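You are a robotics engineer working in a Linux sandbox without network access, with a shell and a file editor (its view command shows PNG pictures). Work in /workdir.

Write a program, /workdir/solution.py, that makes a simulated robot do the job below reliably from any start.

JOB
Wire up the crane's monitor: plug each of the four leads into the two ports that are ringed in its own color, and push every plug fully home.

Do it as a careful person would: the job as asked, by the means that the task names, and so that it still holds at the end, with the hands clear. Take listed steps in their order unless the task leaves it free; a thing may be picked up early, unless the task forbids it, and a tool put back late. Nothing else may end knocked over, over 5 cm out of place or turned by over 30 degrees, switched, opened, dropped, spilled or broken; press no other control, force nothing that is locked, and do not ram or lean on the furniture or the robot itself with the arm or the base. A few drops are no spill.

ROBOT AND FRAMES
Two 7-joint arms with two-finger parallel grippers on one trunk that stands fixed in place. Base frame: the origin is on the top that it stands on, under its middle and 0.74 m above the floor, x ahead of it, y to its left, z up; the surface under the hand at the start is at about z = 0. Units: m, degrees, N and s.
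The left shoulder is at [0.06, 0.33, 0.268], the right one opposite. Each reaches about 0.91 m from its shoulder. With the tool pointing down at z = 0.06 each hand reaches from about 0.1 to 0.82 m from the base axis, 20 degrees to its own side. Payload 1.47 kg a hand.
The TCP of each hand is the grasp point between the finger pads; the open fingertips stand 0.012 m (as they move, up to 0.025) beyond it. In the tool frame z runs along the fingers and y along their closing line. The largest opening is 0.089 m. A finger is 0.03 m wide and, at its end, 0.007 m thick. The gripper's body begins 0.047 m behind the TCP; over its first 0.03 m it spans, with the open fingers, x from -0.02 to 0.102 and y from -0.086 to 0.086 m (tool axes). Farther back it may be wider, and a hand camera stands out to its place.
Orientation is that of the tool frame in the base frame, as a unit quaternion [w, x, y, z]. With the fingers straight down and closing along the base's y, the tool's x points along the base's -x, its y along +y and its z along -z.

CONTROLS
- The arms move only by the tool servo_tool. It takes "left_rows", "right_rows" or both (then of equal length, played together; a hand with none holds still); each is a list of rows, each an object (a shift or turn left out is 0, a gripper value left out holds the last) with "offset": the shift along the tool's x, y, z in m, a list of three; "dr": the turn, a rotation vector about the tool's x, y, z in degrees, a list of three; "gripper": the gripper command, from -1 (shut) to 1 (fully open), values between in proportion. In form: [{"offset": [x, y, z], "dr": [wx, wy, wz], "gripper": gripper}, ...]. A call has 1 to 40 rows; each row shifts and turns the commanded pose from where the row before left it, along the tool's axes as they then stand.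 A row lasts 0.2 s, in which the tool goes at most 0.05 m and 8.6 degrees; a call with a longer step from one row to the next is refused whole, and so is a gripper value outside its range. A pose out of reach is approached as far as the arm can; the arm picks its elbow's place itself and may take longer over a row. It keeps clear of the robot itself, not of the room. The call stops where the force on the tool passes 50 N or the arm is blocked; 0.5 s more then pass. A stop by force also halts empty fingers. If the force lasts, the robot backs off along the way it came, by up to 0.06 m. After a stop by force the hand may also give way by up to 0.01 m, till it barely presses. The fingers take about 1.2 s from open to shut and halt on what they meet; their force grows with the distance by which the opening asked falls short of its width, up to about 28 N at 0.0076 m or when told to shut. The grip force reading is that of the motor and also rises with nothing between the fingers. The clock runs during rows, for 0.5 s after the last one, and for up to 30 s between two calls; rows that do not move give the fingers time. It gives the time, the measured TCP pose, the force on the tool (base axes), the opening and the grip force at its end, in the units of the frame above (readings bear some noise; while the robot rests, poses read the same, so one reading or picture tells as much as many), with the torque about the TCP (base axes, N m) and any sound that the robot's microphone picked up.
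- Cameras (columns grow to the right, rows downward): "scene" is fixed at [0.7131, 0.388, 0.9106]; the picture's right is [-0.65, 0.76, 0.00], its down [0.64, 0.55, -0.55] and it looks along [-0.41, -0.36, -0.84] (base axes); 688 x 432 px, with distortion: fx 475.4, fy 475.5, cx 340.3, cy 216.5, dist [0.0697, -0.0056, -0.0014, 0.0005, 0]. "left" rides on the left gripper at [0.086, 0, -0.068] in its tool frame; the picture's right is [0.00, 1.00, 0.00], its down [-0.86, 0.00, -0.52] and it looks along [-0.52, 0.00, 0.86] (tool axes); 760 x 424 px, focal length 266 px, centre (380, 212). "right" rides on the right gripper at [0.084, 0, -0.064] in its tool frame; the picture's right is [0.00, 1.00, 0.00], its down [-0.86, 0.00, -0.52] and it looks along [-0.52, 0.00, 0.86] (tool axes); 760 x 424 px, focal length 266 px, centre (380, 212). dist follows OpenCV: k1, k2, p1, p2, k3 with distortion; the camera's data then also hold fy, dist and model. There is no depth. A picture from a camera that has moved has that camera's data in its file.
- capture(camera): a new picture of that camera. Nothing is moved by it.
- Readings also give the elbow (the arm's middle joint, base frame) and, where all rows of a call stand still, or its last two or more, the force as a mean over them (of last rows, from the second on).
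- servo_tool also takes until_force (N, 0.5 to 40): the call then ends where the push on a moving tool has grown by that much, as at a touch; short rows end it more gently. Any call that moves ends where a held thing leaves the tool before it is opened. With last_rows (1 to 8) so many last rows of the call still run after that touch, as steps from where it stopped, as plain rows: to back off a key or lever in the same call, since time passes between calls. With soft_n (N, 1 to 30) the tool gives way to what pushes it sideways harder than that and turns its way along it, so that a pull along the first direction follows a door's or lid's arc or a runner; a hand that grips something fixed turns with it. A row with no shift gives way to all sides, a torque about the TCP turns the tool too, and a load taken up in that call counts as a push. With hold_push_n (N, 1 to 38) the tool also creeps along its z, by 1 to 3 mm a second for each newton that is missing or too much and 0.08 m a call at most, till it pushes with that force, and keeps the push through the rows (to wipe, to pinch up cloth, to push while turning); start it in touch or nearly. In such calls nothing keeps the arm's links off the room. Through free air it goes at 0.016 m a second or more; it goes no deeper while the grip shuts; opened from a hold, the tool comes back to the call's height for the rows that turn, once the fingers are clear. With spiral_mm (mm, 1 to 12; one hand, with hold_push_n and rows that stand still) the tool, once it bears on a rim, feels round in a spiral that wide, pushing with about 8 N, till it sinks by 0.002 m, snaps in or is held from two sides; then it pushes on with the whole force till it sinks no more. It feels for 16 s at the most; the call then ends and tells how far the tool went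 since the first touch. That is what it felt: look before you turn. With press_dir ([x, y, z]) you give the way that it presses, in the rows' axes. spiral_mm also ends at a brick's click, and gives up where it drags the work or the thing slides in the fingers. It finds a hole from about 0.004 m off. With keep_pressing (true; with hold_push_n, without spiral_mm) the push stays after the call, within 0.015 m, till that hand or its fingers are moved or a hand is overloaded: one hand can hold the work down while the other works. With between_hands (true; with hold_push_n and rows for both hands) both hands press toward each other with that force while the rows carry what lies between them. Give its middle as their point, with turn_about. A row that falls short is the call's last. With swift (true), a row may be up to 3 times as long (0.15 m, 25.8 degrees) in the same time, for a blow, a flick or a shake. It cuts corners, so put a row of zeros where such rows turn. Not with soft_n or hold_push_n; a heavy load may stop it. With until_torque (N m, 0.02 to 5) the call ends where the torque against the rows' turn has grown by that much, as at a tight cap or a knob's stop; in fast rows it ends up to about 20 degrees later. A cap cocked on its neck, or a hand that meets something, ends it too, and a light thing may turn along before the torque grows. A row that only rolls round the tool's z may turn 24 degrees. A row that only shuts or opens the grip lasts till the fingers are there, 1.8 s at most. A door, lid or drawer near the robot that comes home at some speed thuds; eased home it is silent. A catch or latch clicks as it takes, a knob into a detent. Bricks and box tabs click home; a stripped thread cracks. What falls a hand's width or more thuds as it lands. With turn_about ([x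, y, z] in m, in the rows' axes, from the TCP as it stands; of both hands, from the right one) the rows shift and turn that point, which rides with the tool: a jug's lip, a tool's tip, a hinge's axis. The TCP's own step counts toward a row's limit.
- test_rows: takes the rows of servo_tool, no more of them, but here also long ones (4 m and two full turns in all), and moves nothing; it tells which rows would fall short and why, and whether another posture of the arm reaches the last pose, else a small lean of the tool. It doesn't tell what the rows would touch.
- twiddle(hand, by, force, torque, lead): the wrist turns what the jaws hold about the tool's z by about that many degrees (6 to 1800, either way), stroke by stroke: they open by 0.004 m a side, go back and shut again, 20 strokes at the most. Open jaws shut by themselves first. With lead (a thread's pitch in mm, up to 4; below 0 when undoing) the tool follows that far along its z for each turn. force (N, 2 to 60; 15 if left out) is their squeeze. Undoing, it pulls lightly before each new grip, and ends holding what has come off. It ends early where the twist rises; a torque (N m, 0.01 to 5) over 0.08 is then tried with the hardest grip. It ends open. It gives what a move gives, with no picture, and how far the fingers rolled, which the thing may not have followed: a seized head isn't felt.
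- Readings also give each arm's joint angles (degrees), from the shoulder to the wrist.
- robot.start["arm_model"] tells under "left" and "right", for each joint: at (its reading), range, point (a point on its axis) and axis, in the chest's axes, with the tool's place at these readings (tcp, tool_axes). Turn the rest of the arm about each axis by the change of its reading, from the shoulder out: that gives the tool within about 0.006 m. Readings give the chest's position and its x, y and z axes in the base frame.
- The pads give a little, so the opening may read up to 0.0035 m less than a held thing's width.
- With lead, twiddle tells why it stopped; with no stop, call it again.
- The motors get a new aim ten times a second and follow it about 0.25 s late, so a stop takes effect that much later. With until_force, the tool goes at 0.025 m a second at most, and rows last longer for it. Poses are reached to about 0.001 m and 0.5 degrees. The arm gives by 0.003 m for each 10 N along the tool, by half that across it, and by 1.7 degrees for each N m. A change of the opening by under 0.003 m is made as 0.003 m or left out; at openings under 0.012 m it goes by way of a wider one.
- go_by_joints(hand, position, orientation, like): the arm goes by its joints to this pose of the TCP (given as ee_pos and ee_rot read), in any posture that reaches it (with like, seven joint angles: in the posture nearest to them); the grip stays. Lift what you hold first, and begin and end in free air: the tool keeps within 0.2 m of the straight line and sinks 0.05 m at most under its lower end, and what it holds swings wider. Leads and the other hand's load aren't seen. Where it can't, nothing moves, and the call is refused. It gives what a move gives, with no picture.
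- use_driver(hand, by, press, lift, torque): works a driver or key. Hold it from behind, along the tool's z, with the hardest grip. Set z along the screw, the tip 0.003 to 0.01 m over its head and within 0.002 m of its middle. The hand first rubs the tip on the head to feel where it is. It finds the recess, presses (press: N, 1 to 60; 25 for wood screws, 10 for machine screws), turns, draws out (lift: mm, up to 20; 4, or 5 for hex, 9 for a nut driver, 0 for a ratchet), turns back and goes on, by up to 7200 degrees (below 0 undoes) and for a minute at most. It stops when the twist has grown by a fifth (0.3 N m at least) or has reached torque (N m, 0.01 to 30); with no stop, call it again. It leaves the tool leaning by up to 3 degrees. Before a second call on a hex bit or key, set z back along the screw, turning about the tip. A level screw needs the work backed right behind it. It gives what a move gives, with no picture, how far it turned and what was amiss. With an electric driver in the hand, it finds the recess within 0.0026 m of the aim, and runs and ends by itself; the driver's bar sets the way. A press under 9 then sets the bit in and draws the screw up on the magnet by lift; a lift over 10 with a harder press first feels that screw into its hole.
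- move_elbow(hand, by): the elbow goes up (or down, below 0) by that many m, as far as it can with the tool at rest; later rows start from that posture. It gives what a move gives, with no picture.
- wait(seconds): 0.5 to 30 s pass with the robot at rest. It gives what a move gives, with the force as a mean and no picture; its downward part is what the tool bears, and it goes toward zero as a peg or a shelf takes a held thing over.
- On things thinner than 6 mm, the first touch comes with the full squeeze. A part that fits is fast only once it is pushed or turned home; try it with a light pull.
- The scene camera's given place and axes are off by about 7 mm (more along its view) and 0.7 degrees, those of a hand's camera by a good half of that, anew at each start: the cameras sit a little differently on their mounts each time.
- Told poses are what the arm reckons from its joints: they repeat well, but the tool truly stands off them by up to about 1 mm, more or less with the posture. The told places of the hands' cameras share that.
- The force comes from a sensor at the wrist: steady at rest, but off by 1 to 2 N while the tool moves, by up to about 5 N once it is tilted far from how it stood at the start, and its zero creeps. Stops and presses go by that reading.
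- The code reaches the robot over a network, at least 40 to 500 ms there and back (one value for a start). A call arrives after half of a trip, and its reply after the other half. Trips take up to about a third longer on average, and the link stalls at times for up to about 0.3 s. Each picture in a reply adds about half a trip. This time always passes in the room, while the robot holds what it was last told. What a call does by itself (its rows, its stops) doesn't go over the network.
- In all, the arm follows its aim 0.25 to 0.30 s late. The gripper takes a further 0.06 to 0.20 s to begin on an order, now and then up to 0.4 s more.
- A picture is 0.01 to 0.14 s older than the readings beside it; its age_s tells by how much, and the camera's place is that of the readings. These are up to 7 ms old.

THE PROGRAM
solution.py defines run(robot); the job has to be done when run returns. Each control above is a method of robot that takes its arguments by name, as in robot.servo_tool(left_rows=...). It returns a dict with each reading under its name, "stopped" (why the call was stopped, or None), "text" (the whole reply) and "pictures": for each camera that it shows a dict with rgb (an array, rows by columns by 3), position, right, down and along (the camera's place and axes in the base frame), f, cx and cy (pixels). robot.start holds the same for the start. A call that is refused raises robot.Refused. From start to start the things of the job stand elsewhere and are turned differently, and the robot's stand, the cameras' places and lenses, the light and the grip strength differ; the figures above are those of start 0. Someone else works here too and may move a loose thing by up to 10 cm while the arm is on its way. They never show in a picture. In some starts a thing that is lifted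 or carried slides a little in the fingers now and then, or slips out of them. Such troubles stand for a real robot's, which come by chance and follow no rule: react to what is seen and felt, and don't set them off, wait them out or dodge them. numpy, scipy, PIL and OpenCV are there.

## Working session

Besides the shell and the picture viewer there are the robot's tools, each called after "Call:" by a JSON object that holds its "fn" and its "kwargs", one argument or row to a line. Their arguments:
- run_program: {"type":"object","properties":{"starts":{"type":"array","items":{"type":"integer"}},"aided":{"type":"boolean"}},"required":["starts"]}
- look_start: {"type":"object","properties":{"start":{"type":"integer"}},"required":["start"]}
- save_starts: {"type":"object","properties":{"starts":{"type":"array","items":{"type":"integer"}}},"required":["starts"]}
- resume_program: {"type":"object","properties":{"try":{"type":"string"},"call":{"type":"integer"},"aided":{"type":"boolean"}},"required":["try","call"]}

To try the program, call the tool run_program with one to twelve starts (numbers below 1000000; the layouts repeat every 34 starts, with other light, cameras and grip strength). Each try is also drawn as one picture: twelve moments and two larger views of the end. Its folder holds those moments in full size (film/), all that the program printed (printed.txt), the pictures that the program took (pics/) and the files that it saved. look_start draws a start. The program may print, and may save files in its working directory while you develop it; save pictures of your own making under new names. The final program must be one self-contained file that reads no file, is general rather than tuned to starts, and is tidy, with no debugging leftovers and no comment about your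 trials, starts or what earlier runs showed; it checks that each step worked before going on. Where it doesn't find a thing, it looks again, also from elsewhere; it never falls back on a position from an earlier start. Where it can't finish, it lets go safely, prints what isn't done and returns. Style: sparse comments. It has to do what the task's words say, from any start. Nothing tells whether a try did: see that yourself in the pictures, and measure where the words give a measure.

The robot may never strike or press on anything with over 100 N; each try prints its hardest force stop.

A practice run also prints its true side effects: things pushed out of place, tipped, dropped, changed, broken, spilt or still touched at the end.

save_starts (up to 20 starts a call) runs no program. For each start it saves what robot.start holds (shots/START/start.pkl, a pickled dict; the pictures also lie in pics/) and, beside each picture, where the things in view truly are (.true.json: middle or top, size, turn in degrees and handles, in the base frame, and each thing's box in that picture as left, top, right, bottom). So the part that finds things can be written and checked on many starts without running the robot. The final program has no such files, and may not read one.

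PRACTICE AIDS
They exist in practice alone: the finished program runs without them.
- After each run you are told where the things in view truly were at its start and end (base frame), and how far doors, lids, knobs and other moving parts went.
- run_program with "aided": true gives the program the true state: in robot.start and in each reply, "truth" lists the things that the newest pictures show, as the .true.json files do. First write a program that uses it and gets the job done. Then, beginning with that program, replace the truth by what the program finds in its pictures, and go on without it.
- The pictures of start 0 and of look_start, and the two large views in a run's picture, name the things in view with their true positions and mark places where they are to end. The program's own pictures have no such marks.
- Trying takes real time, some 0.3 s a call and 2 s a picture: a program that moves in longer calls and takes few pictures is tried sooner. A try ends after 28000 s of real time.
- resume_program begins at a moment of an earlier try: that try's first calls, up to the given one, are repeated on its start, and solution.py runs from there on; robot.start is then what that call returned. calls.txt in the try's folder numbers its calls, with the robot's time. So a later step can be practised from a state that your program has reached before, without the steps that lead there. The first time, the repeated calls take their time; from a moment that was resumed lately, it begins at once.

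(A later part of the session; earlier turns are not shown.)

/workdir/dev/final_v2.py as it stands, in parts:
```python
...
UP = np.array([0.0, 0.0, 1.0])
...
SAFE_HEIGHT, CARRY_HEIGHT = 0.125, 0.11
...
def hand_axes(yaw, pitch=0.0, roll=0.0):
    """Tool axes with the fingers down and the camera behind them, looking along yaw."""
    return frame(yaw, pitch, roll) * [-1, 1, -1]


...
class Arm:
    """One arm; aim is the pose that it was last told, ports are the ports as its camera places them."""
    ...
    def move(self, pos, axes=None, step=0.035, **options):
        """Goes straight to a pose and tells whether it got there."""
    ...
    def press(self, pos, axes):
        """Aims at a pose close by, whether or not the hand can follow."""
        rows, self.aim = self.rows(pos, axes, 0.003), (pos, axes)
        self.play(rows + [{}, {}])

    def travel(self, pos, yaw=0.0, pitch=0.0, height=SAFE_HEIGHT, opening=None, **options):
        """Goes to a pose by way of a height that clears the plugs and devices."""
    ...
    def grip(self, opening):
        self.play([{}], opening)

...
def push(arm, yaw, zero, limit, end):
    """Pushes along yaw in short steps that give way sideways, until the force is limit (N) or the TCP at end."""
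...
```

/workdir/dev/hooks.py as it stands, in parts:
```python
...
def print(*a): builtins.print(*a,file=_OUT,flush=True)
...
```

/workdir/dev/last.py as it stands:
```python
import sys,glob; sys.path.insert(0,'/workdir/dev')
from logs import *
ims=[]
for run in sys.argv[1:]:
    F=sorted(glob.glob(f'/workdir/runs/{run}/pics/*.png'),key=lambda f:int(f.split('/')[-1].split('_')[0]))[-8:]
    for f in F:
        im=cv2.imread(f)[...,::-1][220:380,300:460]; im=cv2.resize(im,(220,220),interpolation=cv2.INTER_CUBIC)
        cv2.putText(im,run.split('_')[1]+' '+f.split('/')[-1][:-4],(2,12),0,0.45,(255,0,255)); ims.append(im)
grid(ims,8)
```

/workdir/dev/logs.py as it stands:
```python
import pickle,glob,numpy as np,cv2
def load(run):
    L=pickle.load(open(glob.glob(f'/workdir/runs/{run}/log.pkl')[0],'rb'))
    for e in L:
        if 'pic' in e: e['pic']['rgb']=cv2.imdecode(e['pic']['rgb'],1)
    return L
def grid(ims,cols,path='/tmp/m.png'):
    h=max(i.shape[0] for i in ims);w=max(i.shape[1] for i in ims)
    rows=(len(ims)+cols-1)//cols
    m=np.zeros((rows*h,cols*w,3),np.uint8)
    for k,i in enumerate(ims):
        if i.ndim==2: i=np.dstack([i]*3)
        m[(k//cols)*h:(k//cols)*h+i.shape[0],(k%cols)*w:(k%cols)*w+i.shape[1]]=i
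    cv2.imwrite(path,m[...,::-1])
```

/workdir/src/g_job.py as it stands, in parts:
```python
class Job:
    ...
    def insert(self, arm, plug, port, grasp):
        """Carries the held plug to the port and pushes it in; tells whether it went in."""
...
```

Call:
{"fn": "run_program", "kwargs": {
  "starts": [924310,315575,397109,253834,301945,249178,950431,162210,359683,564602,655587,715091]
}}

```text
start 924310: the program ran to its end; ended at 890 s after 525 calls; force stops 0; side effects: none; picture: runs/036_start924310/film.png
truly, at the start (base frame, m): yellow lead middle [0.257, 0.397, 0.003]; yellow plug middle [0.358, 0.45, 0.006], turned -83.0 degrees; yellow plug middle [0.368, 0.37, 0.006], turned -83.0 degrees; red lead middle [0.219, 0.173, 0.002]; red plug middle [0.288, 0.326, 0.006], turned -68.0 degrees; red plug middle [0.376, 0.113, 0.006], turned -68.0 degrees; blue lead middle [0.273, -0.001, 0.003]; blue plug middle [0.386, 0.036, 0.006], turned -94.0 degrees; blue plug middle [0.379, -0.053, 0.006], turned -94.0 degrees; green lead middle [0.238, -0.106, 0.003]; green plug middle [0.353, -0.124, 0.006], turned -119.0 degrees; green plug middle [0.313, -0.194, 0.006], turned -119.0 degrees
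truly, at the end (base frame, m): yellow lead middle [0.333, 0.336, 0.023]; yellow plug middle [0.435, 0.38, 0.044], turned -90.0 degrees; yellow plug middle [0.435, 0.265, 0.045], turned -90.0 degrees; red lead middle [0.341, 0.264, 0.026]; red plug middle [0.435, 0.45, 0.045], turned -90.0 degrees; red plug middle [0.435, 0.085, 0.045], turned -90.0 degrees; blue lead middle [0.333, 0.115, 0.023]; blue plug middle [0.435, 0.205, 0.045], turned -90.0 degrees; blue plug middle [0.434, 0.025, 0.045], turned -90.0 degrees; green lead middle [0.334, -0.105, 0.023]; green plug middle [0.437, -0.035, 0.045], turned -89.0 degrees; green plug middle [0.437, -0.175, 0.045], turned -90.0 degrees

start 315575: the program ran to its end; ended at 1354 s after 736 calls; force stops 0; side effects: none; picture: runs/036_start315575/film.png
truly, at the start (base frame, m): yellow lead middle [0.219, 0.368, 0.003]; yellow plug middle [0.332, 0.383, 0.006], turned -103.0 degrees; yellow plug middle [0.314, 0.305, 0.006], turned -103.0 degrees; red lead middle [0.244, 0.133, 0.002]; red plug middle [0.399, 0.197, 0.006], turned -111.0 degrees; red plug middle [0.316, -0.018, 0.006], turned -111.0 degrees; blue lead middle [0.235, -0.151, 0.003]; blue plug middle [0.335, -0.087, 0.006], turned -79.0 degrees; blue plug middle [0.352, -0.175, 0.006], turned -79.0 degrees; green lead middle [0.253, -0.314, 0.003]; green plug middle [0.342, -0.239, 0.006], turned -70.0 degrees; green plug middle [0.369, -0.315, 0.006], turned -70.0 degrees
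truly, at the end (base frame, m): yellow lead middle [0.336, 0.23, 0.025]; yellow plug middle [0.435, 0.28, 0.045], turned -90.0 degrees; yellow plug middle [0.435, 0.165, 0.045], turned -88.0 degrees; red lead middle [0.343, 0.17, 0.026]; red plug middle [0.435, 0.35, 0.045], turned -90.0 degrees; red plug middle [0.435, -0.015, 0.045], turned -90.0 degrees; blue lead middle [0.333, 0.015, 0.022]; blue plug middle [0.435, 0.105, 0.045], turned -90.0 degrees; blue plug middle [0.434, -0.075, 0.045], turned -90.0 degrees; green lead middle [0.333, -0.206, 0.022]; green plug middle [0.437, -0.135, 0.045], turned -90.0 degrees; green plug middle [0.437, -0.275, 0.044], turned -89.0 degrees

start 397109: the program ran to its end; ended at 875 s after 495 calls; force stops 0; side effects: none; picture: runs/036_start397109/film.png
truly, at the start (base frame, m): yellow lead middle [0.246, 0.376, 0.003]; yellow plug middle [0.36, 0.372, 0.006], turned -113.0 degrees; yellow plug middle [0.33, 0.298, 0.006], turned -113.0 degrees; red lead middle [0.289, -0.004, 0.002]; red plug middle [0.416, 0.101, 0.006], turned -95.0 degrees; red plug middle [0.405, -0.128, 0.006], turned -94.0 degrees; blue lead middle [0.256, -0.055, 0.003]; blue plug middle [0.38, -0.085, 0.006], turned -120.0 degrees; blue plug middle [0.314, -0.146, 0.006], turned -118.0 degrees; green lead middle [0.28, -0.372, 0.003]; green plug middle [0.361, -0.289, 0.006], turned -64.0 degrees; green plug middle [0.395, -0.361, 0.006], turned -64.0 degrees
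truly, at the end (base frame, m): yellow lead middle [0.332, 0.225, 0.022]; yellow plug middle [0.435, 0.28, 0.045], turned -91.0 degrees; yellow plug middle [0.435, 0.165, 0.045], turned -91.0 degrees; red lead middle [0.343, 0.174, 0.024]; red plug middle [0.435, 0.35, 0.045], turned -91.0 degrees; red plug middle [0.435, -0.015, 0.045], turned -90.0 degrees; blue lead middle [0.35, 0.018, 0.033]; blue plug middle [0.435, 0.105, 0.045], turned -90.0 degrees; blue plug middle [0.434, -0.075, 0.045], turned -90.0 degrees; green lead middle [0.334, -0.205, 0.023]; green plug middle [0.437, -0.135, 0.045], turned -90.0 degrees; green plug middle [0.437, -0.275, 0.045], turned -90.0 degrees

start 253834: the program ran to its end; ended at 1422 s after 711 calls; force stops 0; side effects: none; picture: runs/036_start253834/film.png
truly, at the start (base frame, m): yellow lead middle [0.222, 0.303, 0.004]; yellow plug middle [0.326, 0.349, 0.006], turned -89.0 degrees; yellow plug middle [0.33, 0.249, 0.006], turned -99.0 degrees; red lead middle [0.271, 0.189, 0.002]; red plug middle [0.431, 0.238, 0.006], turned -116.0 degrees; red plug middle [0.33, 0.032, 0.006], turned -116.0 degrees; blue lead middle [0.237, -0.114, 0.003]; blue plug middle [0.351, -0.079, 0.006], turned -95.0 degrees; blue plug middle [0.342, -0.169, 0.006], turned -95.0 degrees; green lead middle [0.288, -0.231, 0.003]; green plug middle [0.403, -0.218, 0.006], turned -104.0 degrees; green plug middle [0.384, -0.296, 0.006], turned -104.0 degrees
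truly, at the end (base frame, m): yellow lead middle [0.337, 0.228, 0.035]; yellow plug middle [0.435, 0.28, 0.045], turned 90.0 degrees; red lead middle [0.348, 0.167, 0.015]; red plug middle [0.435, 0.35, 0.044], turned -90.0 degrees; red plug middle [0.435, -0.015, 0.045], turned -91.0 degrees; blue lead middle [0.334, 0.016, 0.022]; blue plug middle [0.435, 0.105, 0.045], turned -90.0 degrees; blue plug middle [0.434, -0.075, 0.045], turned -90.0 degrees; green lead middle [0.333, -0.206, 0.023]; green plug middle [0.437, -0.135, 0.045], turned -90.0 degrees; green plug middle [0.437, -0.275, 0.045], turned -91.0 degrees

start 301945: the program ran to its end; ended at 843 s after 491 calls; force stops 0; side effects: none; picture: runs/036_start301945/film.png
truly, at the start (base frame, m): yellow lead middle [0.228, 0.338, 0.003]; yellow plug middle [0.336, 0.372, 0.006], turned -93.0 degrees; yellow plug middle [0.332, 0.292, 0.006], turned -93.0 degrees; red lead middle [0.277, 0.112, 0.002]; red plug middle [0.373, 0.249, 0.006], turned -78.0 degrees; red plug middle [0.419, 0.023, 0.006], turned -78.0 degrees; blue lead middle [0.232, -0.15, 0.003]; blue plug middle [0.31, -0.06, 0.006], turned -63.0 degrees; blue plug middle [0.35, -0.141, 0.006], turned -63.0 degrees; green lead middle [0.264, -0.266, 0.003]; green plug middle [0.379, -0.255, 0.006], turned -105.0 degrees; green plug middle [0.359, -0.333, 0.006], turned -105.0 degrees
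truly, at the end (base frame, m): yellow lead middle [0.333, 0.214, 0.023]; yellow plug middle [0.435, 0.28, 0.045], turned -91.0 degrees; yellow plug middle [0.435, 0.165, 0.045], turned -90.0 degrees; red lead middle [0.346, 0.167, 0.017]; red plug middle [0.435, 0.35, 0.045], turned -90.0 degrees; red plug middle [0.435, -0.015, 0.045], turned -90.0 degrees; blue lead middle [0.333, 0.015, 0.022]; blue plug middle [0.435, 0.105, 0.045], turned -90.0 degrees; blue plug middle [0.434, -0.075, 0.045], turned -90.0 degrees; green lead middle [0.334, -0.205, 0.023]; green plug middle [0.437, -0.135, 0.045], turned -90.0 degrees; green plug middle [0.437, -0.275, 0.045], turned -90.0 degrees

start 249178: the program ran to its end; ended at 1026 s after 594 calls; force stops 0; side effects: none; picture: runs/036_start249178/film.png
truly, at the start (base frame, m): yellow lead middle [0.282, 0.471, 0.003]; yellow plug middle [0.384, 0.521, 0.006], turned -85.0 degrees; yellow plug middle [0.392, 0.441, 0.006], turned -85.0 degrees; red lead middle [0.258, 0.121, 0.002]; red plug middle [0.323, 0.275, 0.006], turned -66.0 degrees; red plug middle [0.416, 0.065, 0.006], turned -66.0 degrees; blue lead middle [0.301, -0.08, 0.003]; blue plug middle [0.394, -0.007, 0.006], turned -74.0 degrees; blue plug middle [0.419, -0.093, 0.006], turned -74.0 degrees; green lead middle [0.25, -0.178, 0.003]; green plug middle [0.361, -0.143, 0.006], turned -92.0 degrees; green plug middle [0.357, -0.223, 0.006], turned -93.0 degrees
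truly, at the end (base frame, m): yellow lead middle [0.333, 0.321, 0.024]; yellow plug middle [0.435, 0.38, 0.045], turned -91.0 degrees; yellow plug middle [0.435, 0.265, 0.045], turned -90.0 degrees; red lead middle [0.347, 0.266, 0.017]; red plug middle [0.435, 0.45, 0.045], turned -90.0 degrees; red plug middle [0.435, 0.085, 0.045], turned -90.0 degrees; blue lead middle [0.333, 0.115, 0.022]; blue plug middle [0.435, 0.205, 0.045], turned -90.0 degrees; blue plug middle [0.435, 0.025, 0.045], turned -90.0 degrees; green lead middle [0.334, -0.106, 0.023]; green plug middle [0.437, -0.035, 0.045], turned -90.0 degrees; green plug middle [0.437, -0.175, 0.045], turned -89.0 degrees

start 950431: the program ran to its end; ended at 768 s after 474 calls; force stops 0; side effects: none; picture: runs/036_start950431/film.png
truly, at the start (base frame, m): yellow lead middle [0.312, 0.317, 0.003]; yellow plug middle [0.388, 0.402, 0.006], turned -62.0 degrees; yellow plug middle [0.425, 0.331, 0.006], turned -62.0 degrees; red lead middle [0.193, 0.01, 0.002]; red plug middle [0.283, 0.151, 0.006], turned -76.0 degrees; red plug middle [0.339, -0.072, 0.006], turned -76.0 degrees; blue lead middle [0.298, 0.059, 0.003]; blue plug middle [0.412, 0.094, 0.006], turned -95.0 degrees; blue plug middle [0.404, 0.004, 0.006], turned -95.0 degrees; green lead middle [0.216, -0.189, 0.003]; green plug middle [0.327, -0.157, 0.006], turned -94.0 degrees; green plug middle [0.321, -0.237, 0.006], turned -94.0 degrees
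truly, at the end (base frame, m): yellow lead middle [0.332, 0.272, 0.022]; yellow plug middle [0.435, 0.33, 0.045], turned -90.0 degrees; yellow plug middle [0.435, 0.215, 0.045], turned -90.0 degrees; red lead middle [0.34, 0.218, 0.027]; red plug middle [0.435, 0.4, 0.045], turned -90.0 degrees; red plug middle [0.435, 0.035, 0.045], turned -90.0 degrees; blue lead middle [0.35, 0.07, 0.051]; blue plug middle [0.435, 0.155, 0.045], turned -90.0 degrees; blue plug middle [0.434, -0.025, 0.043], turned -90.0 degrees; green lead middle [0.334, -0.156, 0.023]; green plug middle [0.437, -0.085, 0.045], turned -90.0 degrees; green plug middle [0.437, -0.225, 0.045], turned -90.0 degrees

start 162210: the program ran to its end; ended at 899 s after 458 calls; force stops 0; side effects: none; picture: runs/036_start162210/film.png
truly, at the start (base frame, m): yellow lead middle [0.302, 0.206, 0.003]; yellow plug middle [0.395, 0.272, 0.006], turned -75.0 degrees; yellow plug middle [0.416, 0.194, 0.006], turned -75.0 degrees; red lead middle [0.135, 0.036, 0.003]; red plug middle [0.264, 0.142, 0.006], turned -94.0 degrees; red plug middle [0.248, -0.087, 0.006], turned -93.0 degrees; blue lead middle [0.25, -0.111, 0.004]; blue plug middle [0.325, -0.061, 0.006], turned -68.0 degrees; blue plug middle [0.36, -0.144, 0.006], turned -68.0 degrees; green lead middle [0.211, -0.2, 0.003]; green plug middle [0.326, -0.214, 0.006], turned -117.0 degrees; green plug middle [0.289, -0.285, 0.006], turned -117.0 degrees
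truly, at the end (base frame, m): yellow lead middle [0.332, 0.223, 0.023]; yellow plug middle [0.435, 0.28, 0.045], turned -90.0 degrees; yellow plug middle [0.435, 0.165, 0.045], turned -90.0 degrees; red lead middle [0.341, 0.168, 0.028]; red plug middle [0.435, 0.35, 0.045], turned -90.0 degrees; red plug middle [0.435, -0.015, 0.045], turned -91.0 degrees; blue lead middle [0.35, 0.037, 0.02]; blue plug middle [0.435, 0.105, 0.045], turned -90.0 degrees; blue plug middle [0.434, -0.075, 0.045], turned -90.0 degrees; green lead middle [0.334, -0.206, 0.023]; green plug middle [0.437, -0.135, 0.045], turned -90.0 degrees; green plug middle [0.437, -0.275, 0.045], turned -90.0 degrees

start 359683: the program ran to its end; ended at 925 s after 485 calls; force stops 0; side effects: none; picture: runs/036_start359683/film.png
truly, at the start (base frame, m): yellow lead middle [0.29, 0.416, 0.003]; yellow plug middle [0.404, 0.418, 0.006], turned -109.0 degrees; yellow plug middle [0.378, 0.342, 0.006], turned -109.0 degrees; red lead middle [0.261, 0.146, 0.002]; red plug middle [0.389, 0.254, 0.006], turned -93.0 degrees; red plug middle [0.376, 0.024, 0.006], turned -93.0 degrees; blue lead middle [0.279, -0.107, 0.003]; blue plug middle [0.377, -0.039, 0.006], turned -77.0 degrees; blue plug middle [0.397, -0.127, 0.006], turned -77.0 degrees; green lead middle [0.312, -0.274, 0.003]; green plug middle [0.426, -0.293, 0.006], turned -120.0 degrees; green plug middle [0.387, -0.363, 0.006], turned -120.0 degrees
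truly, at the end (base frame, m): yellow lead middle [0.333, 0.217, 0.023]; yellow plug middle [0.435, 0.28, 0.045], turned -91.0 degrees; yellow plug middle [0.435, 0.165, 0.045], turned -90.0 degrees; red lead middle [0.347, 0.167, 0.017]; red plug middle [0.435, 0.35, 0.045], turned -90.0 degrees; red plug middle [0.435, -0.015, 0.045], turned -90.0 degrees; blue lead middle [0.333, 0.015, 0.022]; blue plug middle [0.435, 0.105, 0.045], turned -90.0 degrees; blue plug middle [0.434, -0.075, 0.045], turned -90.0 degrees; green lead middle [0.334, -0.205, 0.023]; green plug middle [0.437, -0.135, 0.045], turned -90.0 degrees; green plug middle [0.437, -0.275, 0.045], turned -90.0 degrees

start 564602: the program ran to its end; ended at 935 s after 530 calls; force stops 0; side effects: none; picture: runs/036_start564602/film.png
truly, at the start (base frame, m): yellow lead middle [0.302, 0.256, 0.003]; yellow plug middle [0.41, 0.293, 0.006], turned -92.0 degrees; yellow plug middle [0.408, 0.213, 0.006], turned -92.0 degrees; red lead middle [0.186, -0.026, 0.003]; red plug middle [0.339, 0.044, 0.006], turned -109.0 degrees; red plug middle [0.262, -0.175, 0.006], turned -107.0 degrees; blue lead middle [0.25, -0.176, 0.003]; blue plug middle [0.346, -0.107, 0.006], turned -77.0 degrees; blue plug middle [0.367, -0.195, 0.006], turned -77.0 degrees; green lead middle [0.3, -0.385, 0.003]; green plug middle [0.384, -0.305, 0.006], turned -66.0 degrees; green plug middle [0.416, -0.378, 0.006], turned -66.0 degrees
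truly, at the end (base frame, m): yellow lead middle [0.332, 0.171, 0.022]; yellow plug middle [0.435, 0.23, 0.045], turned -90.0 degrees; yellow plug middle [0.435, 0.115, 0.045], turned -90.0 degrees; red lead middle [0.342, 0.117, 0.028]; red plug middle [0.435, 0.3, 0.045], turned -90.0 degrees; red plug middle [0.435, -0.065, 0.046], turned -90.0 degrees; blue lead middle [0.333, -0.035, 0.022]; blue plug middle [0.435, 0.055, 0.045], turned -90.0 degrees; blue plug middle [0.434, -0.125, 0.045], turned -90.0 degrees; green lead middle [0.333, -0.255, 0.023]; green plug middle [0.437, -0.185, 0.045], turned -90.0 degrees; green plug middle [0.437, -0.325, 0.044], turned -90.0 degrees

start 655587: the program ran to its end; ended at 806 s after 494 calls; force stops 0; side effects: none; picture: runs/036_start655587/film.png
truly, at the start (base frame, m): yellow lead middle [0.314, 0.475, 0.003]; yellow plug middle [0.428, 0.461, 0.006], turned -118.0 degrees; yellow plug middle [0.391, 0.39, 0.006], turned -118.0 degrees; red lead middle [0.19, 0.094, 0.002]; red plug middle [0.28, 0.235, 0.006], turned -76.0 degrees; red plug middle [0.336, 0.012, 0.006], turned -76.0 degrees; blue lead middle [0.282, 0.077, 0.003]; blue plug middle [0.378, 0.147, 0.006], turned -76.0 degrees; blue plug middle [0.4, 0.06, 0.006], turned -76.0 degrees; green lead middle [0.185, -0.062, 0.003]; green plug middle [0.294, -0.022, 0.006], turned -90.0 degrees; green plug middle [0.294, -0.102, 0.006], turned -90.0 degrees
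truly, at the end (base frame, m): yellow lead middle [0.332, 0.32, 0.022]; yellow plug middle [0.435, 0.38, 0.045], turned -90.0 degrees; yellow plug middle [0.435, 0.265, 0.045], turned -90.0 degrees; red lead middle [0.341, 0.268, 0.029]; red plug middle [0.435, 0.45, 0.045], turned -90.0 degrees; red plug middle [0.435, 0.085, 0.046], turned -90.0 degrees; blue lead middle [0.333, 0.115, 0.022]; blue plug middle [0.435, 0.205, 0.045], turned -90.0 degrees; blue plug middle [0.434, 0.025, 0.045], turned -90.0 degrees; green lead middle [0.334, -0.106, 0.023]; green plug middle [0.437, -0.035, 0.045], turned -90.0 degrees; green plug middle [0.437, -0.175, 0.045], turned -90.0 degrees

start 715091: the program ran to its end; ended at 1672 s after 815 calls; force stops 0; side effects: none; picture: runs/036_start715091/film.png
truly, at the start (base frame, m): yellow lead middle [0.289, 0.291, 0.003]; yellow plug middle [0.385, 0.354, 0.006], turned -77.0 degrees; yellow plug middle [0.402, 0.275, 0.006], turned -78.0 degrees; red lead middle [0.293, 0.07, 0.005]; red plug middle [0.422, 0.147, 0.006], turned -97.0 degrees; red plug middle [0.395, -0.082, 0.006], turned -97.0 degrees; blue lead middle [0.246, -0.167, 0.004]; blue plug middle [0.306, -0.066, 0.006], turned -54.0 degrees; blue plug middle [0.362, -0.137, 0.006], turned -55.0 degrees; green lead middle [0.246, -0.216, 0.003]; green plug middle [0.359, -0.185, 0.007], turned -94.0 degrees; green plug middle [0.349, -0.265, 0.006], turned -96.0 degrees
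truly, at the end (base frame, m): yellow lead middle [0.332, 0.222, 0.022]; yellow plug middle [0.435, 0.28, 0.045], turned -90.0 degrees; yellow plug middle [0.435, 0.165, 0.045], turned -90.0 degrees; red lead middle [0.342, 0.177, 0.024]; red plug middle [0.435, 0.35, 0.044], turned -90.0 degrees; red plug middle [0.434, -0.015, 0.044], turned -90.0 degrees; blue lead middle [0.335, 0.011, 0.023]; blue plug middle [0.435, 0.105, 0.045], turned -90.0 degrees; blue plug middle [0.434, -0.075, 0.045], turned -90.0 degrees; green lead middle [0.335, -0.203, 0.023]; green plug middle [0.437, -0.135, 0.045], turned -90.0 degrees; green plug middle [0.437, -0.275, 0.045], turned -90.0 degrees
```

```bash
cd /workdir && for d in runs/036_*; do echo "$d: printed=[$(cat $d/printed.txt | tr '\n' ' ')]"; done; cat > dev/seq.py <<'E'
import glob,json,sys,numpy as np
for d in sorted(glob.glob(f'/workdir/runs/{sys.argv[1]}_*')):
    seq=[]
    for f in sorted(glob.glob(d+'/pics/*.json'),key=lambda f:int(f.split('/')[-1].split('_')[0])):
        if 'true' in f or 'scene' in f: continue
        J=json.load(open(f)); J=J.get('camera',J) if not isinstance(J.get('camera'),str) else J
        p=J['position']; n=int(f.split('/')[-1].split('_')[0]); off=0.068 if 'left' in f else 0.064
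        z=p[2]-off
        if z<0.035: seq.append('H')
        elif z<0.055: seq.append(' p')
        elif z<0.08 and seq: seq.append(('S' if p[0]<0.325 else 'o')+'%d'%round(p[1]*100))
        elif 0.12<z<0.13: seq.append(' a')
    s=''.join(seq); print(d.split('/')[-1][4:], 'held',s.count('H'),'|',s.replace(' a p',' p'))
E
python3 dev/seq.py 036; python3 dev/last.py 036_start253834 036_start950431 036_start715091 036_start315575
```

```text
runs/036_start162210: printed=[]
runs/036_start249178: printed=[]
runs/036_start253834: printed=[]
runs/036_start301945: printed=[]
runs/036_start315575: printed=[]
runs/036_start359683: printed=[]
runs/036_start397109: printed=[]
runs/036_start564602: printed=[]
runs/036_start655587: printed=[]
runs/036_start715091: printed=[]
runs/036_start924310: printed=[]
runs/036_start950431: printed=[]
start162210 held 8 |  pHS28o28 pHS16o16 pHS11o10 pHS35o35 pHS-1o-1 pHS-27o-27 pHS-7o-7 pHS-13o-13o-27o-7o-1o10o16o28o35
start249178 held 9 |  pHS9o8 p pHS27o26 pHS20o20 pHS3o3 pHS-4o-4 pHS-18 pHS-18o-18 pHS45o45 a a pHS38o38o-18o3o8o20o27o45o-4
start253834 held 9 |  pHS-28o-27 pHS-1o-1 pHS11o10 p pHS35o35 pHS-14o-13 p pHS17o17 pHS-7o-7 a a a pH a pHS28o28o-27o-13o-7o-1o11o17o35
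start301945 held 8 |  pHS-2o-2 pHS17o16 p pHS35o35 pHS11o10 pHS-8o-8 pHS-14o-14 pHS-28o-28 pHS28o28o-28o-14o-8o-2o10o17o35
start315575 held 10 |  pHS-1o-1 p pHS28o28 pHS35o35 pHS10o10 pHS-7o-7 pHS-13o-13 pHS-28o-28 a a a pHS16o17o17 pHS16 a pHS16o16o17o-28o-14o-8o11o28o35o-1
start359683 held 8 |  pHS11o10 pHS-1o-1 pHS16o16 p pHS35o35 pHS-7o-7 pHS-13o-13 pHS-27o-27 pHS28o28o-27o-13o-7o-1o11o16o35
start397109 held 8 |  pHS-1o-1 pHS17o17 pHS28o28 pHS35o35 pHS11o10 pHS-13o-13 pHS-28o-28 pHS-7o-7o-27o-13o-1o10o17o28o35
start564602 held 8 |  pHS11o12 pHS23o23 pHS30o30 pHS6o5 pHS-13o-13 pHS-19o-19 p pHS-33o-33 a a pHS-7o-7o-33o-19o-13o5o11o23o30
start655587 held 8 |  p pHS3o3 pHS20o21 pHS26o26 pHS38o38 pHS45o45 pHS8o8 pHS-17o-18 pHS-4o-3o-18o3o8o20o26o38o45
start715091 held 10 |  pHS-1o-1 p pHS35o35 pHS-27o-27 pHS16o16 pHS10o10 pHS28o28 p p p p p p a p a pHS-13 pHS-13o-13 pHS-13o-13 pHS-7o-7o-27o-13o-1o10o17o28o35
start924310 held 9 |  pHS26o26 pHS38o38 pHS20o20 pHS8o8 pHS3o3 pHS-3o-3 pHS-17o-18 p pH pHS45o45o-18o-4o3o9o21o27o38
start950431 held 8 |  pHS-3o-3 pHS21o21 pHS33o33 pHS-23o-23 pHS40o40 pHS15o16 pHS-9o-9 pHS4o4o-23o-9o-3o15o21o33o40
```

View /tmp/m.png

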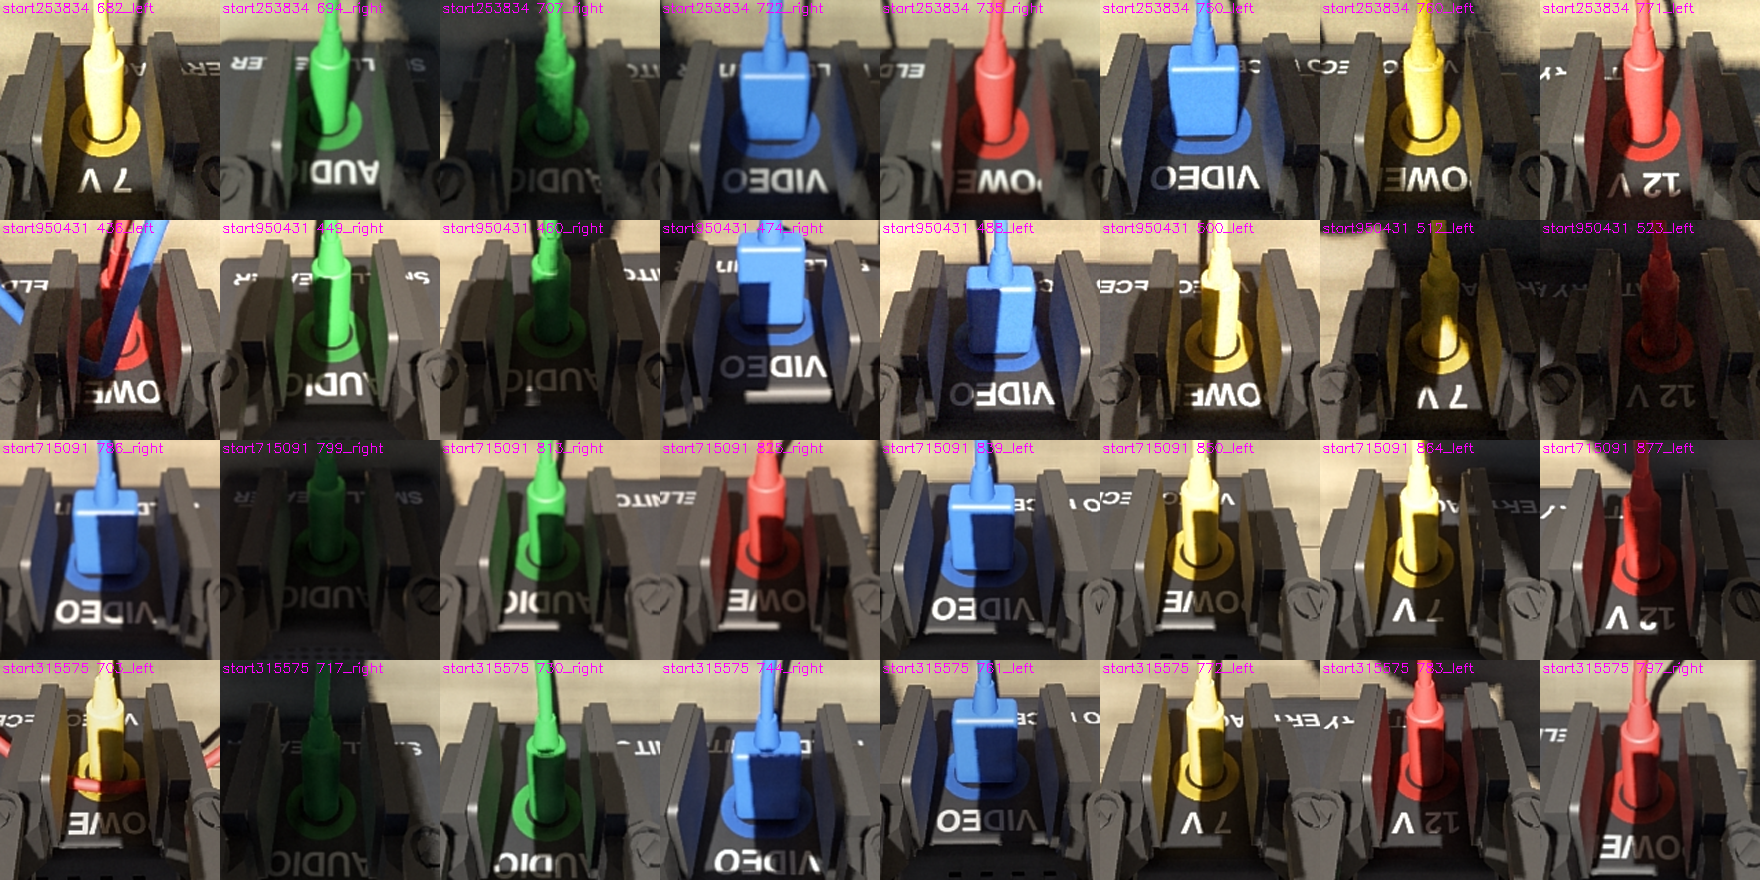

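View /workdir/runs/036_start950431/film.png

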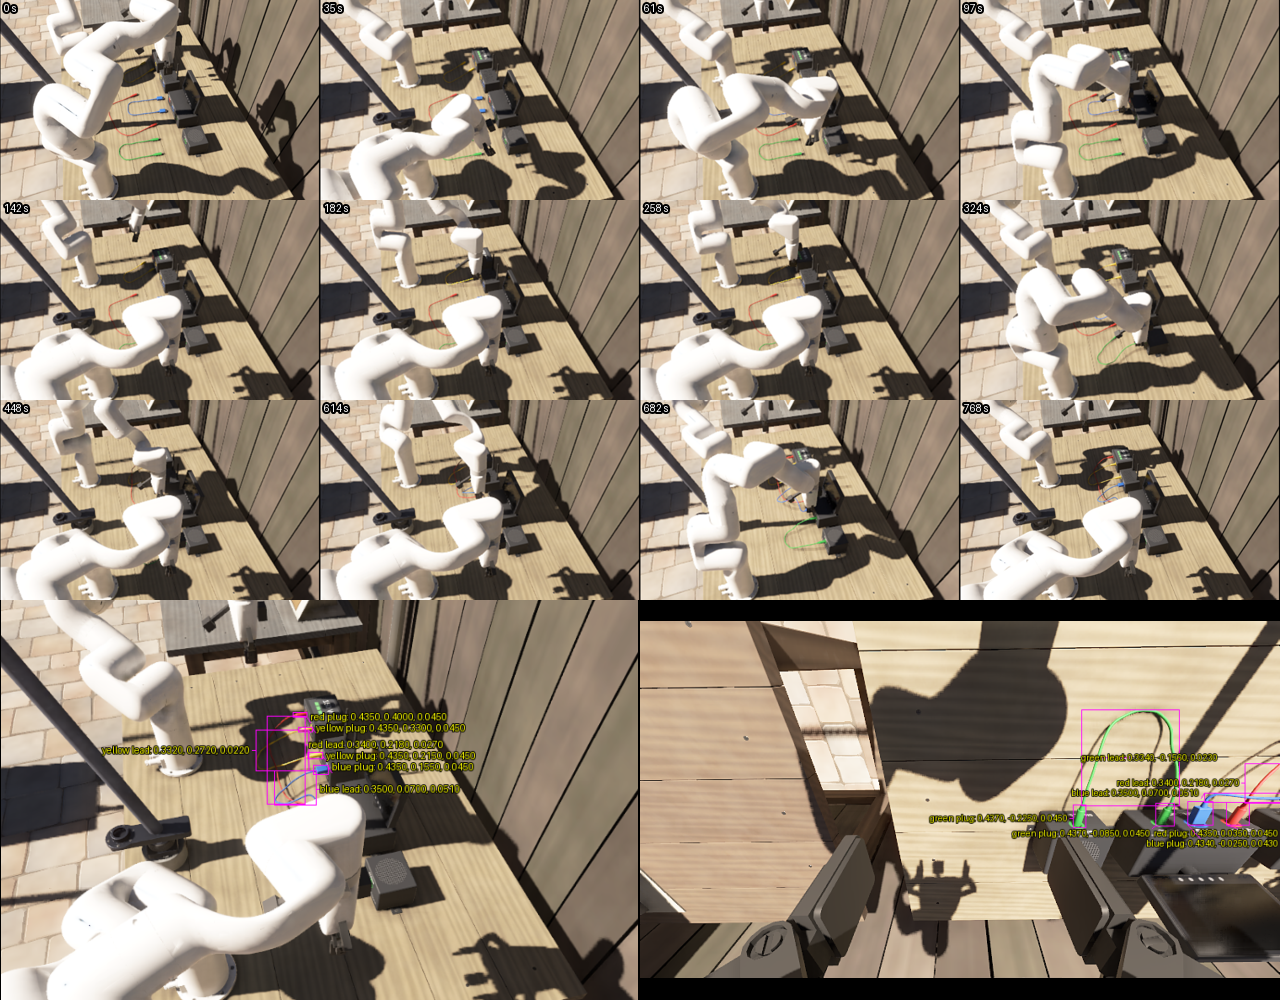

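```bash
cd /workdir && ls runs/036_start950431/pics | grep png | sort -n | tail -16 | tr '\n' ' '; python3 - <<'E'
import sys,json,glob; sys.path.insert(0,'dev')
from logs import *
d='runs/036_start950431/pics/'
F=sorted(glob.glob(d+'*.png'),key=lambda f:int(f.split('/')[-1].split('_')[0]))
ims=[]
for f in F:
    J=json.load(open(f[:-3]+'json')); p=J['position']
    if p[2]<0.15 and p[0]>0.3 and -0.04<p[1]<0.05 and int(f.split('/')[-1].split('_')[0])>40:
        print(f,p)
        im=cv2.resize(cv2.imread(f)[...,::-1][60:400,230:530],None,fx=1.6,fy=1.6,interpolation=cv2.INTER_CUBIC)
        cv2.putText(im,f.split('/')[-1],(2,12),0,0.5,(255,0,255)); ims.append(im)
grid(ims,3)
E
```

```text
392_right.png 394_right.png 398_left.png 400_left.png 403_left.png 409_left.png 416_left.png 422_left.png 436_left.png 449_right.png 460_right.png 474_right.png 488_left.png 500_left.png 512_left.png 523_left.png runs/036_start950431/pics/075_right.png [0.3126, 0.0098, 0.1161]
runs/036_start950431/pics/082_right.png [0.3127, 0.0096, 0.0946]
runs/036_start950431/pics/089_right.png [0.3063, -0.0276, 0.1391]
runs/036_start950431/pics/106_right.png [0.3439, -0.0264, 0.135]
runs/036_start950431/pics/422_left.png [0.3034, 0.0366, 0.136]
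runs/036_start950431/pics/436_left.png [0.3413, 0.035, 0.1324]
runs/036_start950431/pics/474_right.png [0.349, -0.0269, 0.137]
```

View /tmp/m.png

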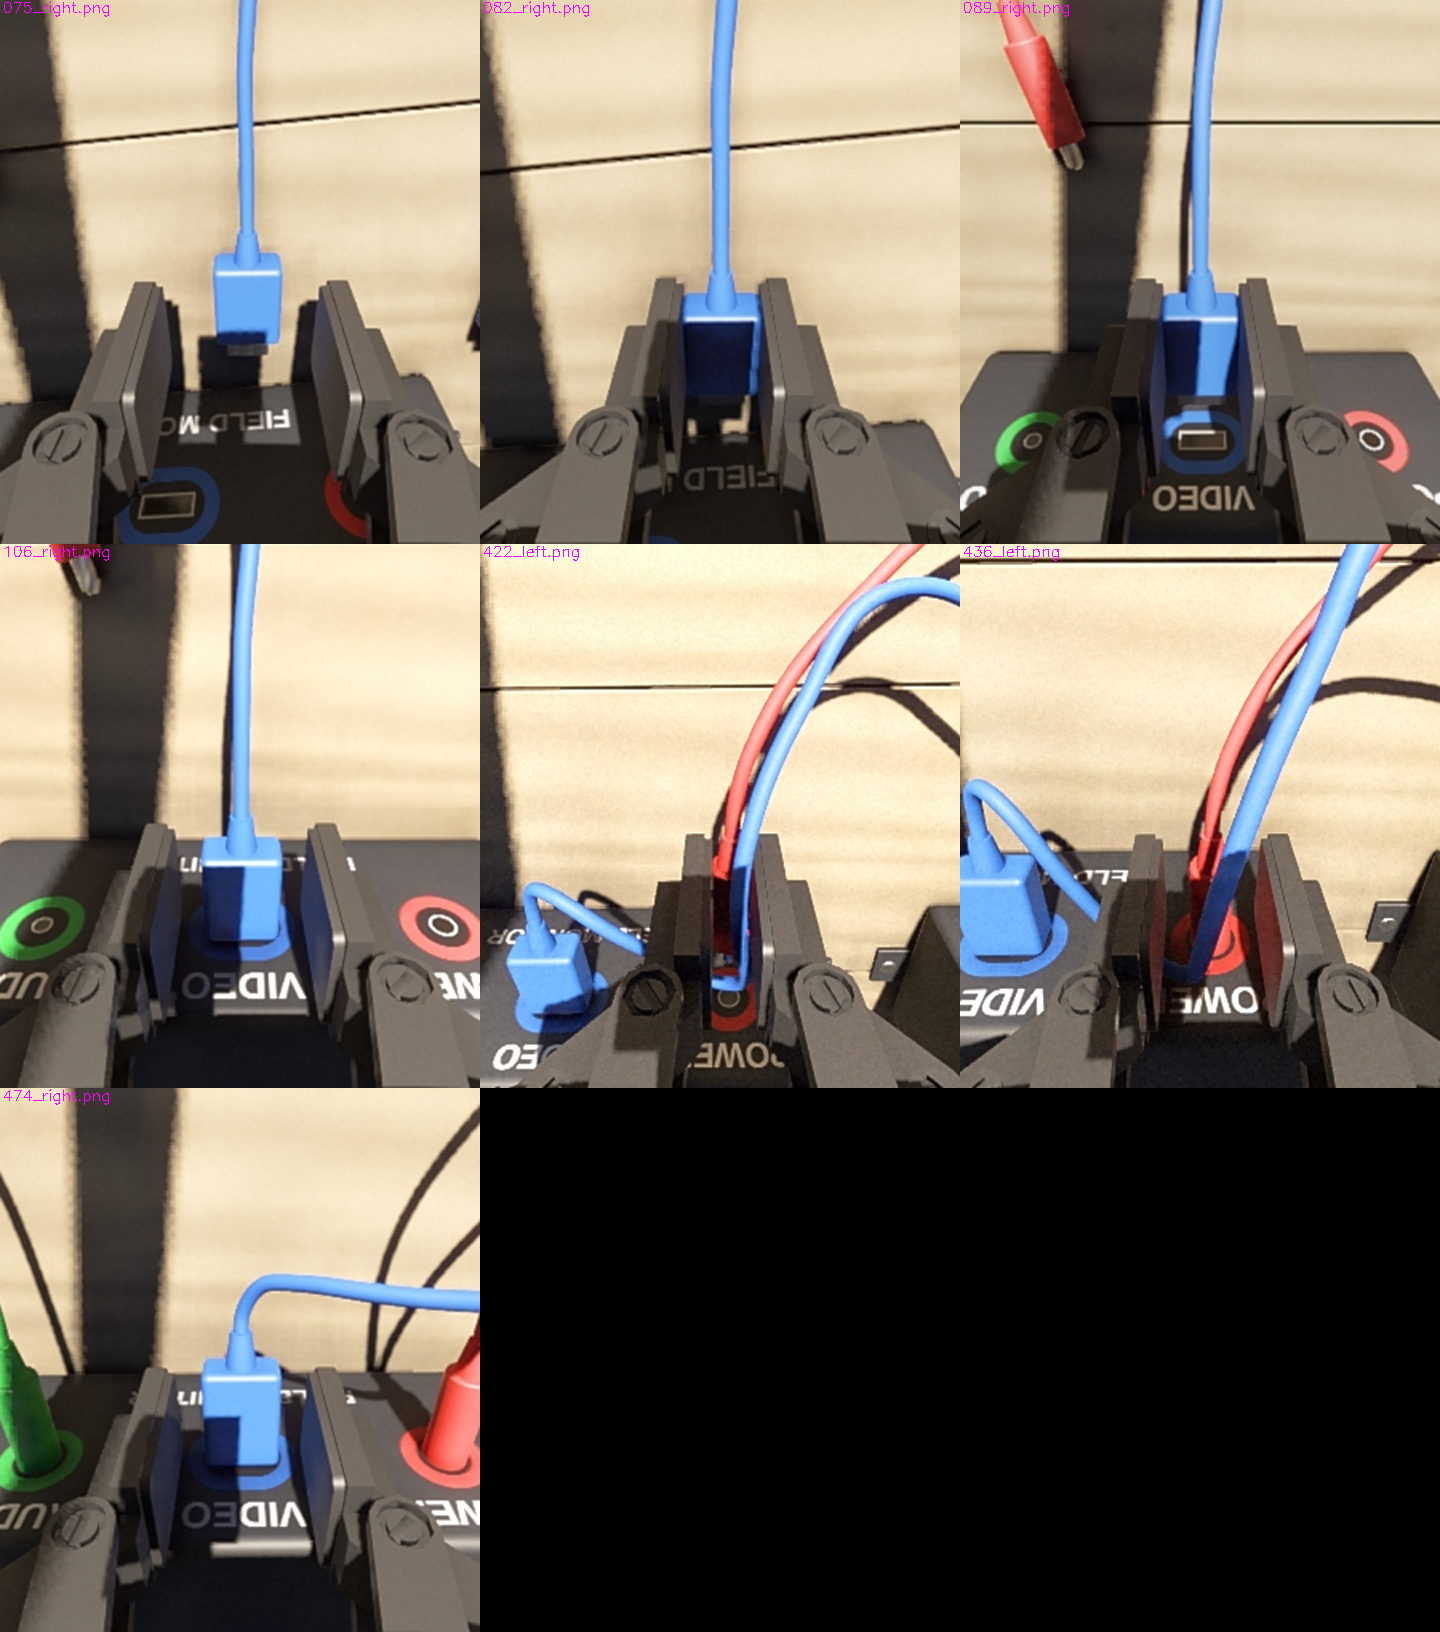

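```bash
cd /workdir && tail -3 runs/036_start950431/calls.txt && grep -n capture runs/036_start950431/calls.txt | tail -8 && cat > solution.py <<'E'
def run(robot):
    r = robot.capture(camera="right")
    for t in r["truth"]:
        if "plug" in t["name"]:
            print({k: v for k, v in t.items() if k != "box"})
E
```

```text
472 764.4 s servo_tool
473 766.6 s servo_tool
474 767.8 s servo_tool
388:388 635.9 s capture
400:400 656.7 s capture
411:411 673.4 s capture
424:424 691.9 s capture
438:438 715.4 s capture
449:449 730.9 s capture
461:461 748.3 s capture
471:471 762.8 s capture
```

Call:
{"fn": "resume_program", "kwargs": {
  "try": "036_start950431",
  "call": 474,
  "aided": true
}}

```text
start 950431: the program ran to its end; ended at 768 s after 1 calls; force stops 0; side effects: none; picture: runs/037_start950431/film.png
truly, at the start (base frame, m): yellow lead middle [0.312, 0.317, 0.003]; yellow plug middle [0.388, 0.402, 0.006], turned -62.0 degrees; yellow plug middle [0.425, 0.331, 0.006], turned -62.0 degrees; red lead middle [0.193, 0.01, 0.002]; red plug middle [0.283, 0.151, 0.006], turned -76.0 degrees; red plug middle [0.339, -0.072, 0.006], turned -76.0 degrees; blue lead middle [0.298, 0.059, 0.003]; blue plug middle [0.412, 0.094, 0.006], turned -95.0 degrees; blue plug middle [0.404, 0.004, 0.006], turned -95.0 degrees; green lead middle [0.216, -0.189, 0.003]; green plug middle [0.327, -0.157, 0.006], turned -94.0 degrees; green plug middle [0.321, -0.237, 0.006], turned -94.0 degrees
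truly, at the end (base frame, m): yellow lead middle [0.332, 0.272, 0.022]; yellow plug middle [0.435, 0.33, 0.045], turned -90.0 degrees; yellow plug middle [0.435, 0.215, 0.045], turned -90.0 degrees; red lead middle [0.34, 0.218, 0.027]; red plug middle [0.435, 0.4, 0.045], turned -90.0 degrees; red plug middle [0.435, 0.035, 0.045], turned -90.0 degrees; blue lead middle [0.35, 0.07, 0.051]; blue plug middle [0.435, 0.155, 0.045], turned -90.0 degrees; blue plug middle [0.434, -0.025, 0.043], turned -90.0 degrees; green lead middle [0.334, -0.156, 0.023]; green plug middle [0.437, -0.085, 0.045], turned -90.0 degrees; green plug middle [0.437, -0.225, 0.045], turned -90.0 degrees
{'name': 'yellow plug', 'centre': [0.435, 0.33, 0.045], 'size': [0.012, 0.012, 0.05], 'yaw': -90.0, 'tilt': 90, 'foot_top_z': [0.038, 0.052]}
{'name': 'yellow plug', 'centre': [0.435, 0.215, 0.045], 'size': [0.012, 0.012, 0.05], 'yaw': -90.0, 'tilt': 90, 'foot_top_z': [0.038, 0.051]}
{'name': 'red plug', 'centre': [0.435, 0.4, 0.045], 'size': [0.012, 0.012, 0.05], 'yaw': -90.0, 'tilt': 90, 'foot_top_z': [0.039, 0.051]}
{'name': 'red plug', 'centre': [0.435, 0.035, 0.045], 'size': [0.012, 0.012, 0.05], 'yaw': -90.0, 'tilt': 90, 'foot_top_z': [0.038, 0.052]}
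{'name': 'blue plug', 'centre': [0.435, 0.155, 0.045], 'size': [0.021, 0.012, 0.049], 'yaw': -90.0, 'tilt': 90, 'foot_top_z': [0.039, 0.051]}
{'name': 'blue plug', 'centre': [0.434, -0.025, 0.043], 'size': [0.021, 0.012, 0.049], 'yaw': -90.0, 'tilt': 96, 'foot_top_z': [0.035, 0.051]}
{'name': 'green plug', 'centre': [0.437, -0.085, 0.045], 'size': [0.012, 0.012, 0.054], 'yaw': -90.0, 'tilt': 90, 'foot_top_z': [0.038, 0.053]}
{'name': 'green plug', 'centre': [0.437, -0.225, 0.045], 'size': [0.012, 0.012, 0.054], 'yaw': -90.0, 'tilt': 90, 'foot_top_z': [0.039, 0.051]}
```

```bash
cd /workdir && cp dev/final_v2.py solution.py && cmp solution.py runs/036_start950431/solution.py && echo restored
```

```text
restored
```

```bash
cd /workdir && sed -n 410,426p runs/036_start950431/calls.txt | tr '\n' ';' && cat dev/final_v2.py > solution.py && cat >> solution.py <<'E'


def run(robot):
    arm = Arm(robot, "right")
    def tell(tag):
        r = robot.capture(camera="right")
        t = [t for t in r["truth"] if t["name"] == "blue plug" and t["centre"][1] < 0.05]
        print(tag, [(x["centre"], x["yaw"], x["tilt"], x["foot_top_z"]) for x in t], (arm.pos*1000).round(1), arm.force, arm.width, arm.heard)
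    tell("before")
    spot = np.array([0.429, -0.0264, 0.0655])
    arm.travel([*spot[:2], CARRY_HEIGHT], 0, height=CARRY_HEIGHT, opening=0.035)
    arm.move(spot, until_force=4)
    tell("at spot")
    zero = arm.force
    arm.grip(0)
    tell("gripped")
    push(arm, 0, zero, 17, spot + [0.006, 0, 0])
    tell("pushed")
    arm.press(arm.pos + [0.003, 0, 0], hand_axes(0))
    tell("eased")
    arm.grip(0.035)
    tell("released")
    arm.move(arm.pos + UP * 0.05)
    robot.wait(seconds=5)
    tell("clear")
E
```

```text
410 673.4 s servo_tool;411 673.4 s capture;412 674.9 s servo_tool;413 676.3 s servo_tool;414 679.1 s servo_tool;415 680.5 s servo_tool;416 682.0 s servo_tool;417 683.4 s servo_tool;418 684.8 s servo_tool;419 686.0 s servo_tool;420 687.2 s servo_tool;421 688.6 s servo_tool;422 690.2 s servo_tool;423 691.9 s servo_tool;424 691.9 s capture;425 693.5 s servo_tool;426 694.7 s servo_tool;
```

Call:
{"fn": "resume_program", "kwargs": {
  "try": "036_start950431",
  "call": 411,
  "aided": true
}}

```text
start 950431: the program ran to its end; ended at 702 s after 23 calls; force stops 0; side effects: none; picture: runs/038_start950431/film.png
truly, at the start (base frame, m): yellow lead middle [0.312, 0.317, 0.003]; yellow plug middle [0.388, 0.402, 0.006], turned -62.0 degrees; yellow plug middle [0.425, 0.331, 0.006], turned -62.0 degrees; red lead middle [0.193, 0.01, 0.002]; red plug middle [0.283, 0.151, 0.006], turned -76.0 degrees; red plug middle [0.339, -0.072, 0.006], turned -76.0 degrees; blue lead middle [0.298, 0.059, 0.003]; blue plug middle [0.412, 0.094, 0.006], turned -95.0 degrees; blue plug middle [0.404, 0.004, 0.006], turned -95.0 degrees; green lead middle [0.216, -0.189, 0.003]; green plug middle [0.327, -0.157, 0.006], turned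 -94.0 degrees; green plug middle [0.321, -0.237, 0.006], turned -94.0 degrees
truly, at the end (base frame, m): yellow lead middle [0.332, 0.272, 0.022]; yellow plug middle [0.435, 0.33, 0.045], turned -91.0 degrees; yellow plug middle [0.435, 0.215, 0.045], turned -90.0 degrees; red lead middle [0.341, 0.218, 0.026]; red plug middle [0.435, 0.4, 0.045], turned -90.0 degrees; red plug middle [0.435, 0.035, 0.045], turned -90.0 degrees; blue lead middle [0.342, 0.069, 0.025]; blue plug middle [0.434, 0.155, 0.045], turned -90.0 degrees; blue plug middle [0.426, -0.013, 0.011], turned -64.0 degrees; green lead middle [0.334, -0.156, 0.023]; green plug middle [0.437, -0.085, 0.045], turned -90.0 degrees; green plug middle [0.437, -0.225, 0.045], turned -90.0 degrees
before [([0.43, -0.022, 0.043], -100.0, 96, [0.034, 0.051])] [429.3 -85.1  65.6] [0.1 0.  0.1] 0.0257 {'snap': 0, 'pop': 0}
at spot [([0.426, -0.013, 0.011], -64.0, 107, [-0.003, 0.025])] [431.9 -27.6  66.1] [0.1 0.  0.2] 0.0343 {'snap': 0, 'pop': 1}
gripped [([0.426, -0.013, 0.011], -64.0, 107, [-0.003, 0.025])] [431.9 -27.6  66. ] [0.2 0.  0.3] 0.0 {'snap': 0, 'pop': 1}
pushed [([0.426, -0.013, 0.011], -64.0, 107, [-0.003, 0.025])] [434.8 -26.8  66.1] [-18.1  -1.5   4.3] 0.0 {'snap': 0, 'pop': 1}
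eased [([0.426, -0.013, 0.011], -64.0, 107, [-0.003, 0.025])] [434.8 -26.8  66.1] [-12.9  -1.5   4.1] 0.0 {'snap': 0, 'pop': 1}
released [([0.426, -0.013, 0.011], -64.0, 107, [-0.003, 0.025])] [434.8 -26.6  66.3] [-0.3  0.4  0. ] 0.0348 {'snap': 0, 'pop': 1}
clear [([0.426, -0.013, 0.011], -64.0, 107, [-0.003, 0.025])] [438.2 -27.2 116.7] [0.2 0.  0.3] 0.0348 {'snap': 0, 'pop': 1}
```

```bash
cd /workdir && cp solution.py dev/probe.py && cp dev/final_v2.py solution.py && echo restored
```

```text
restored
```

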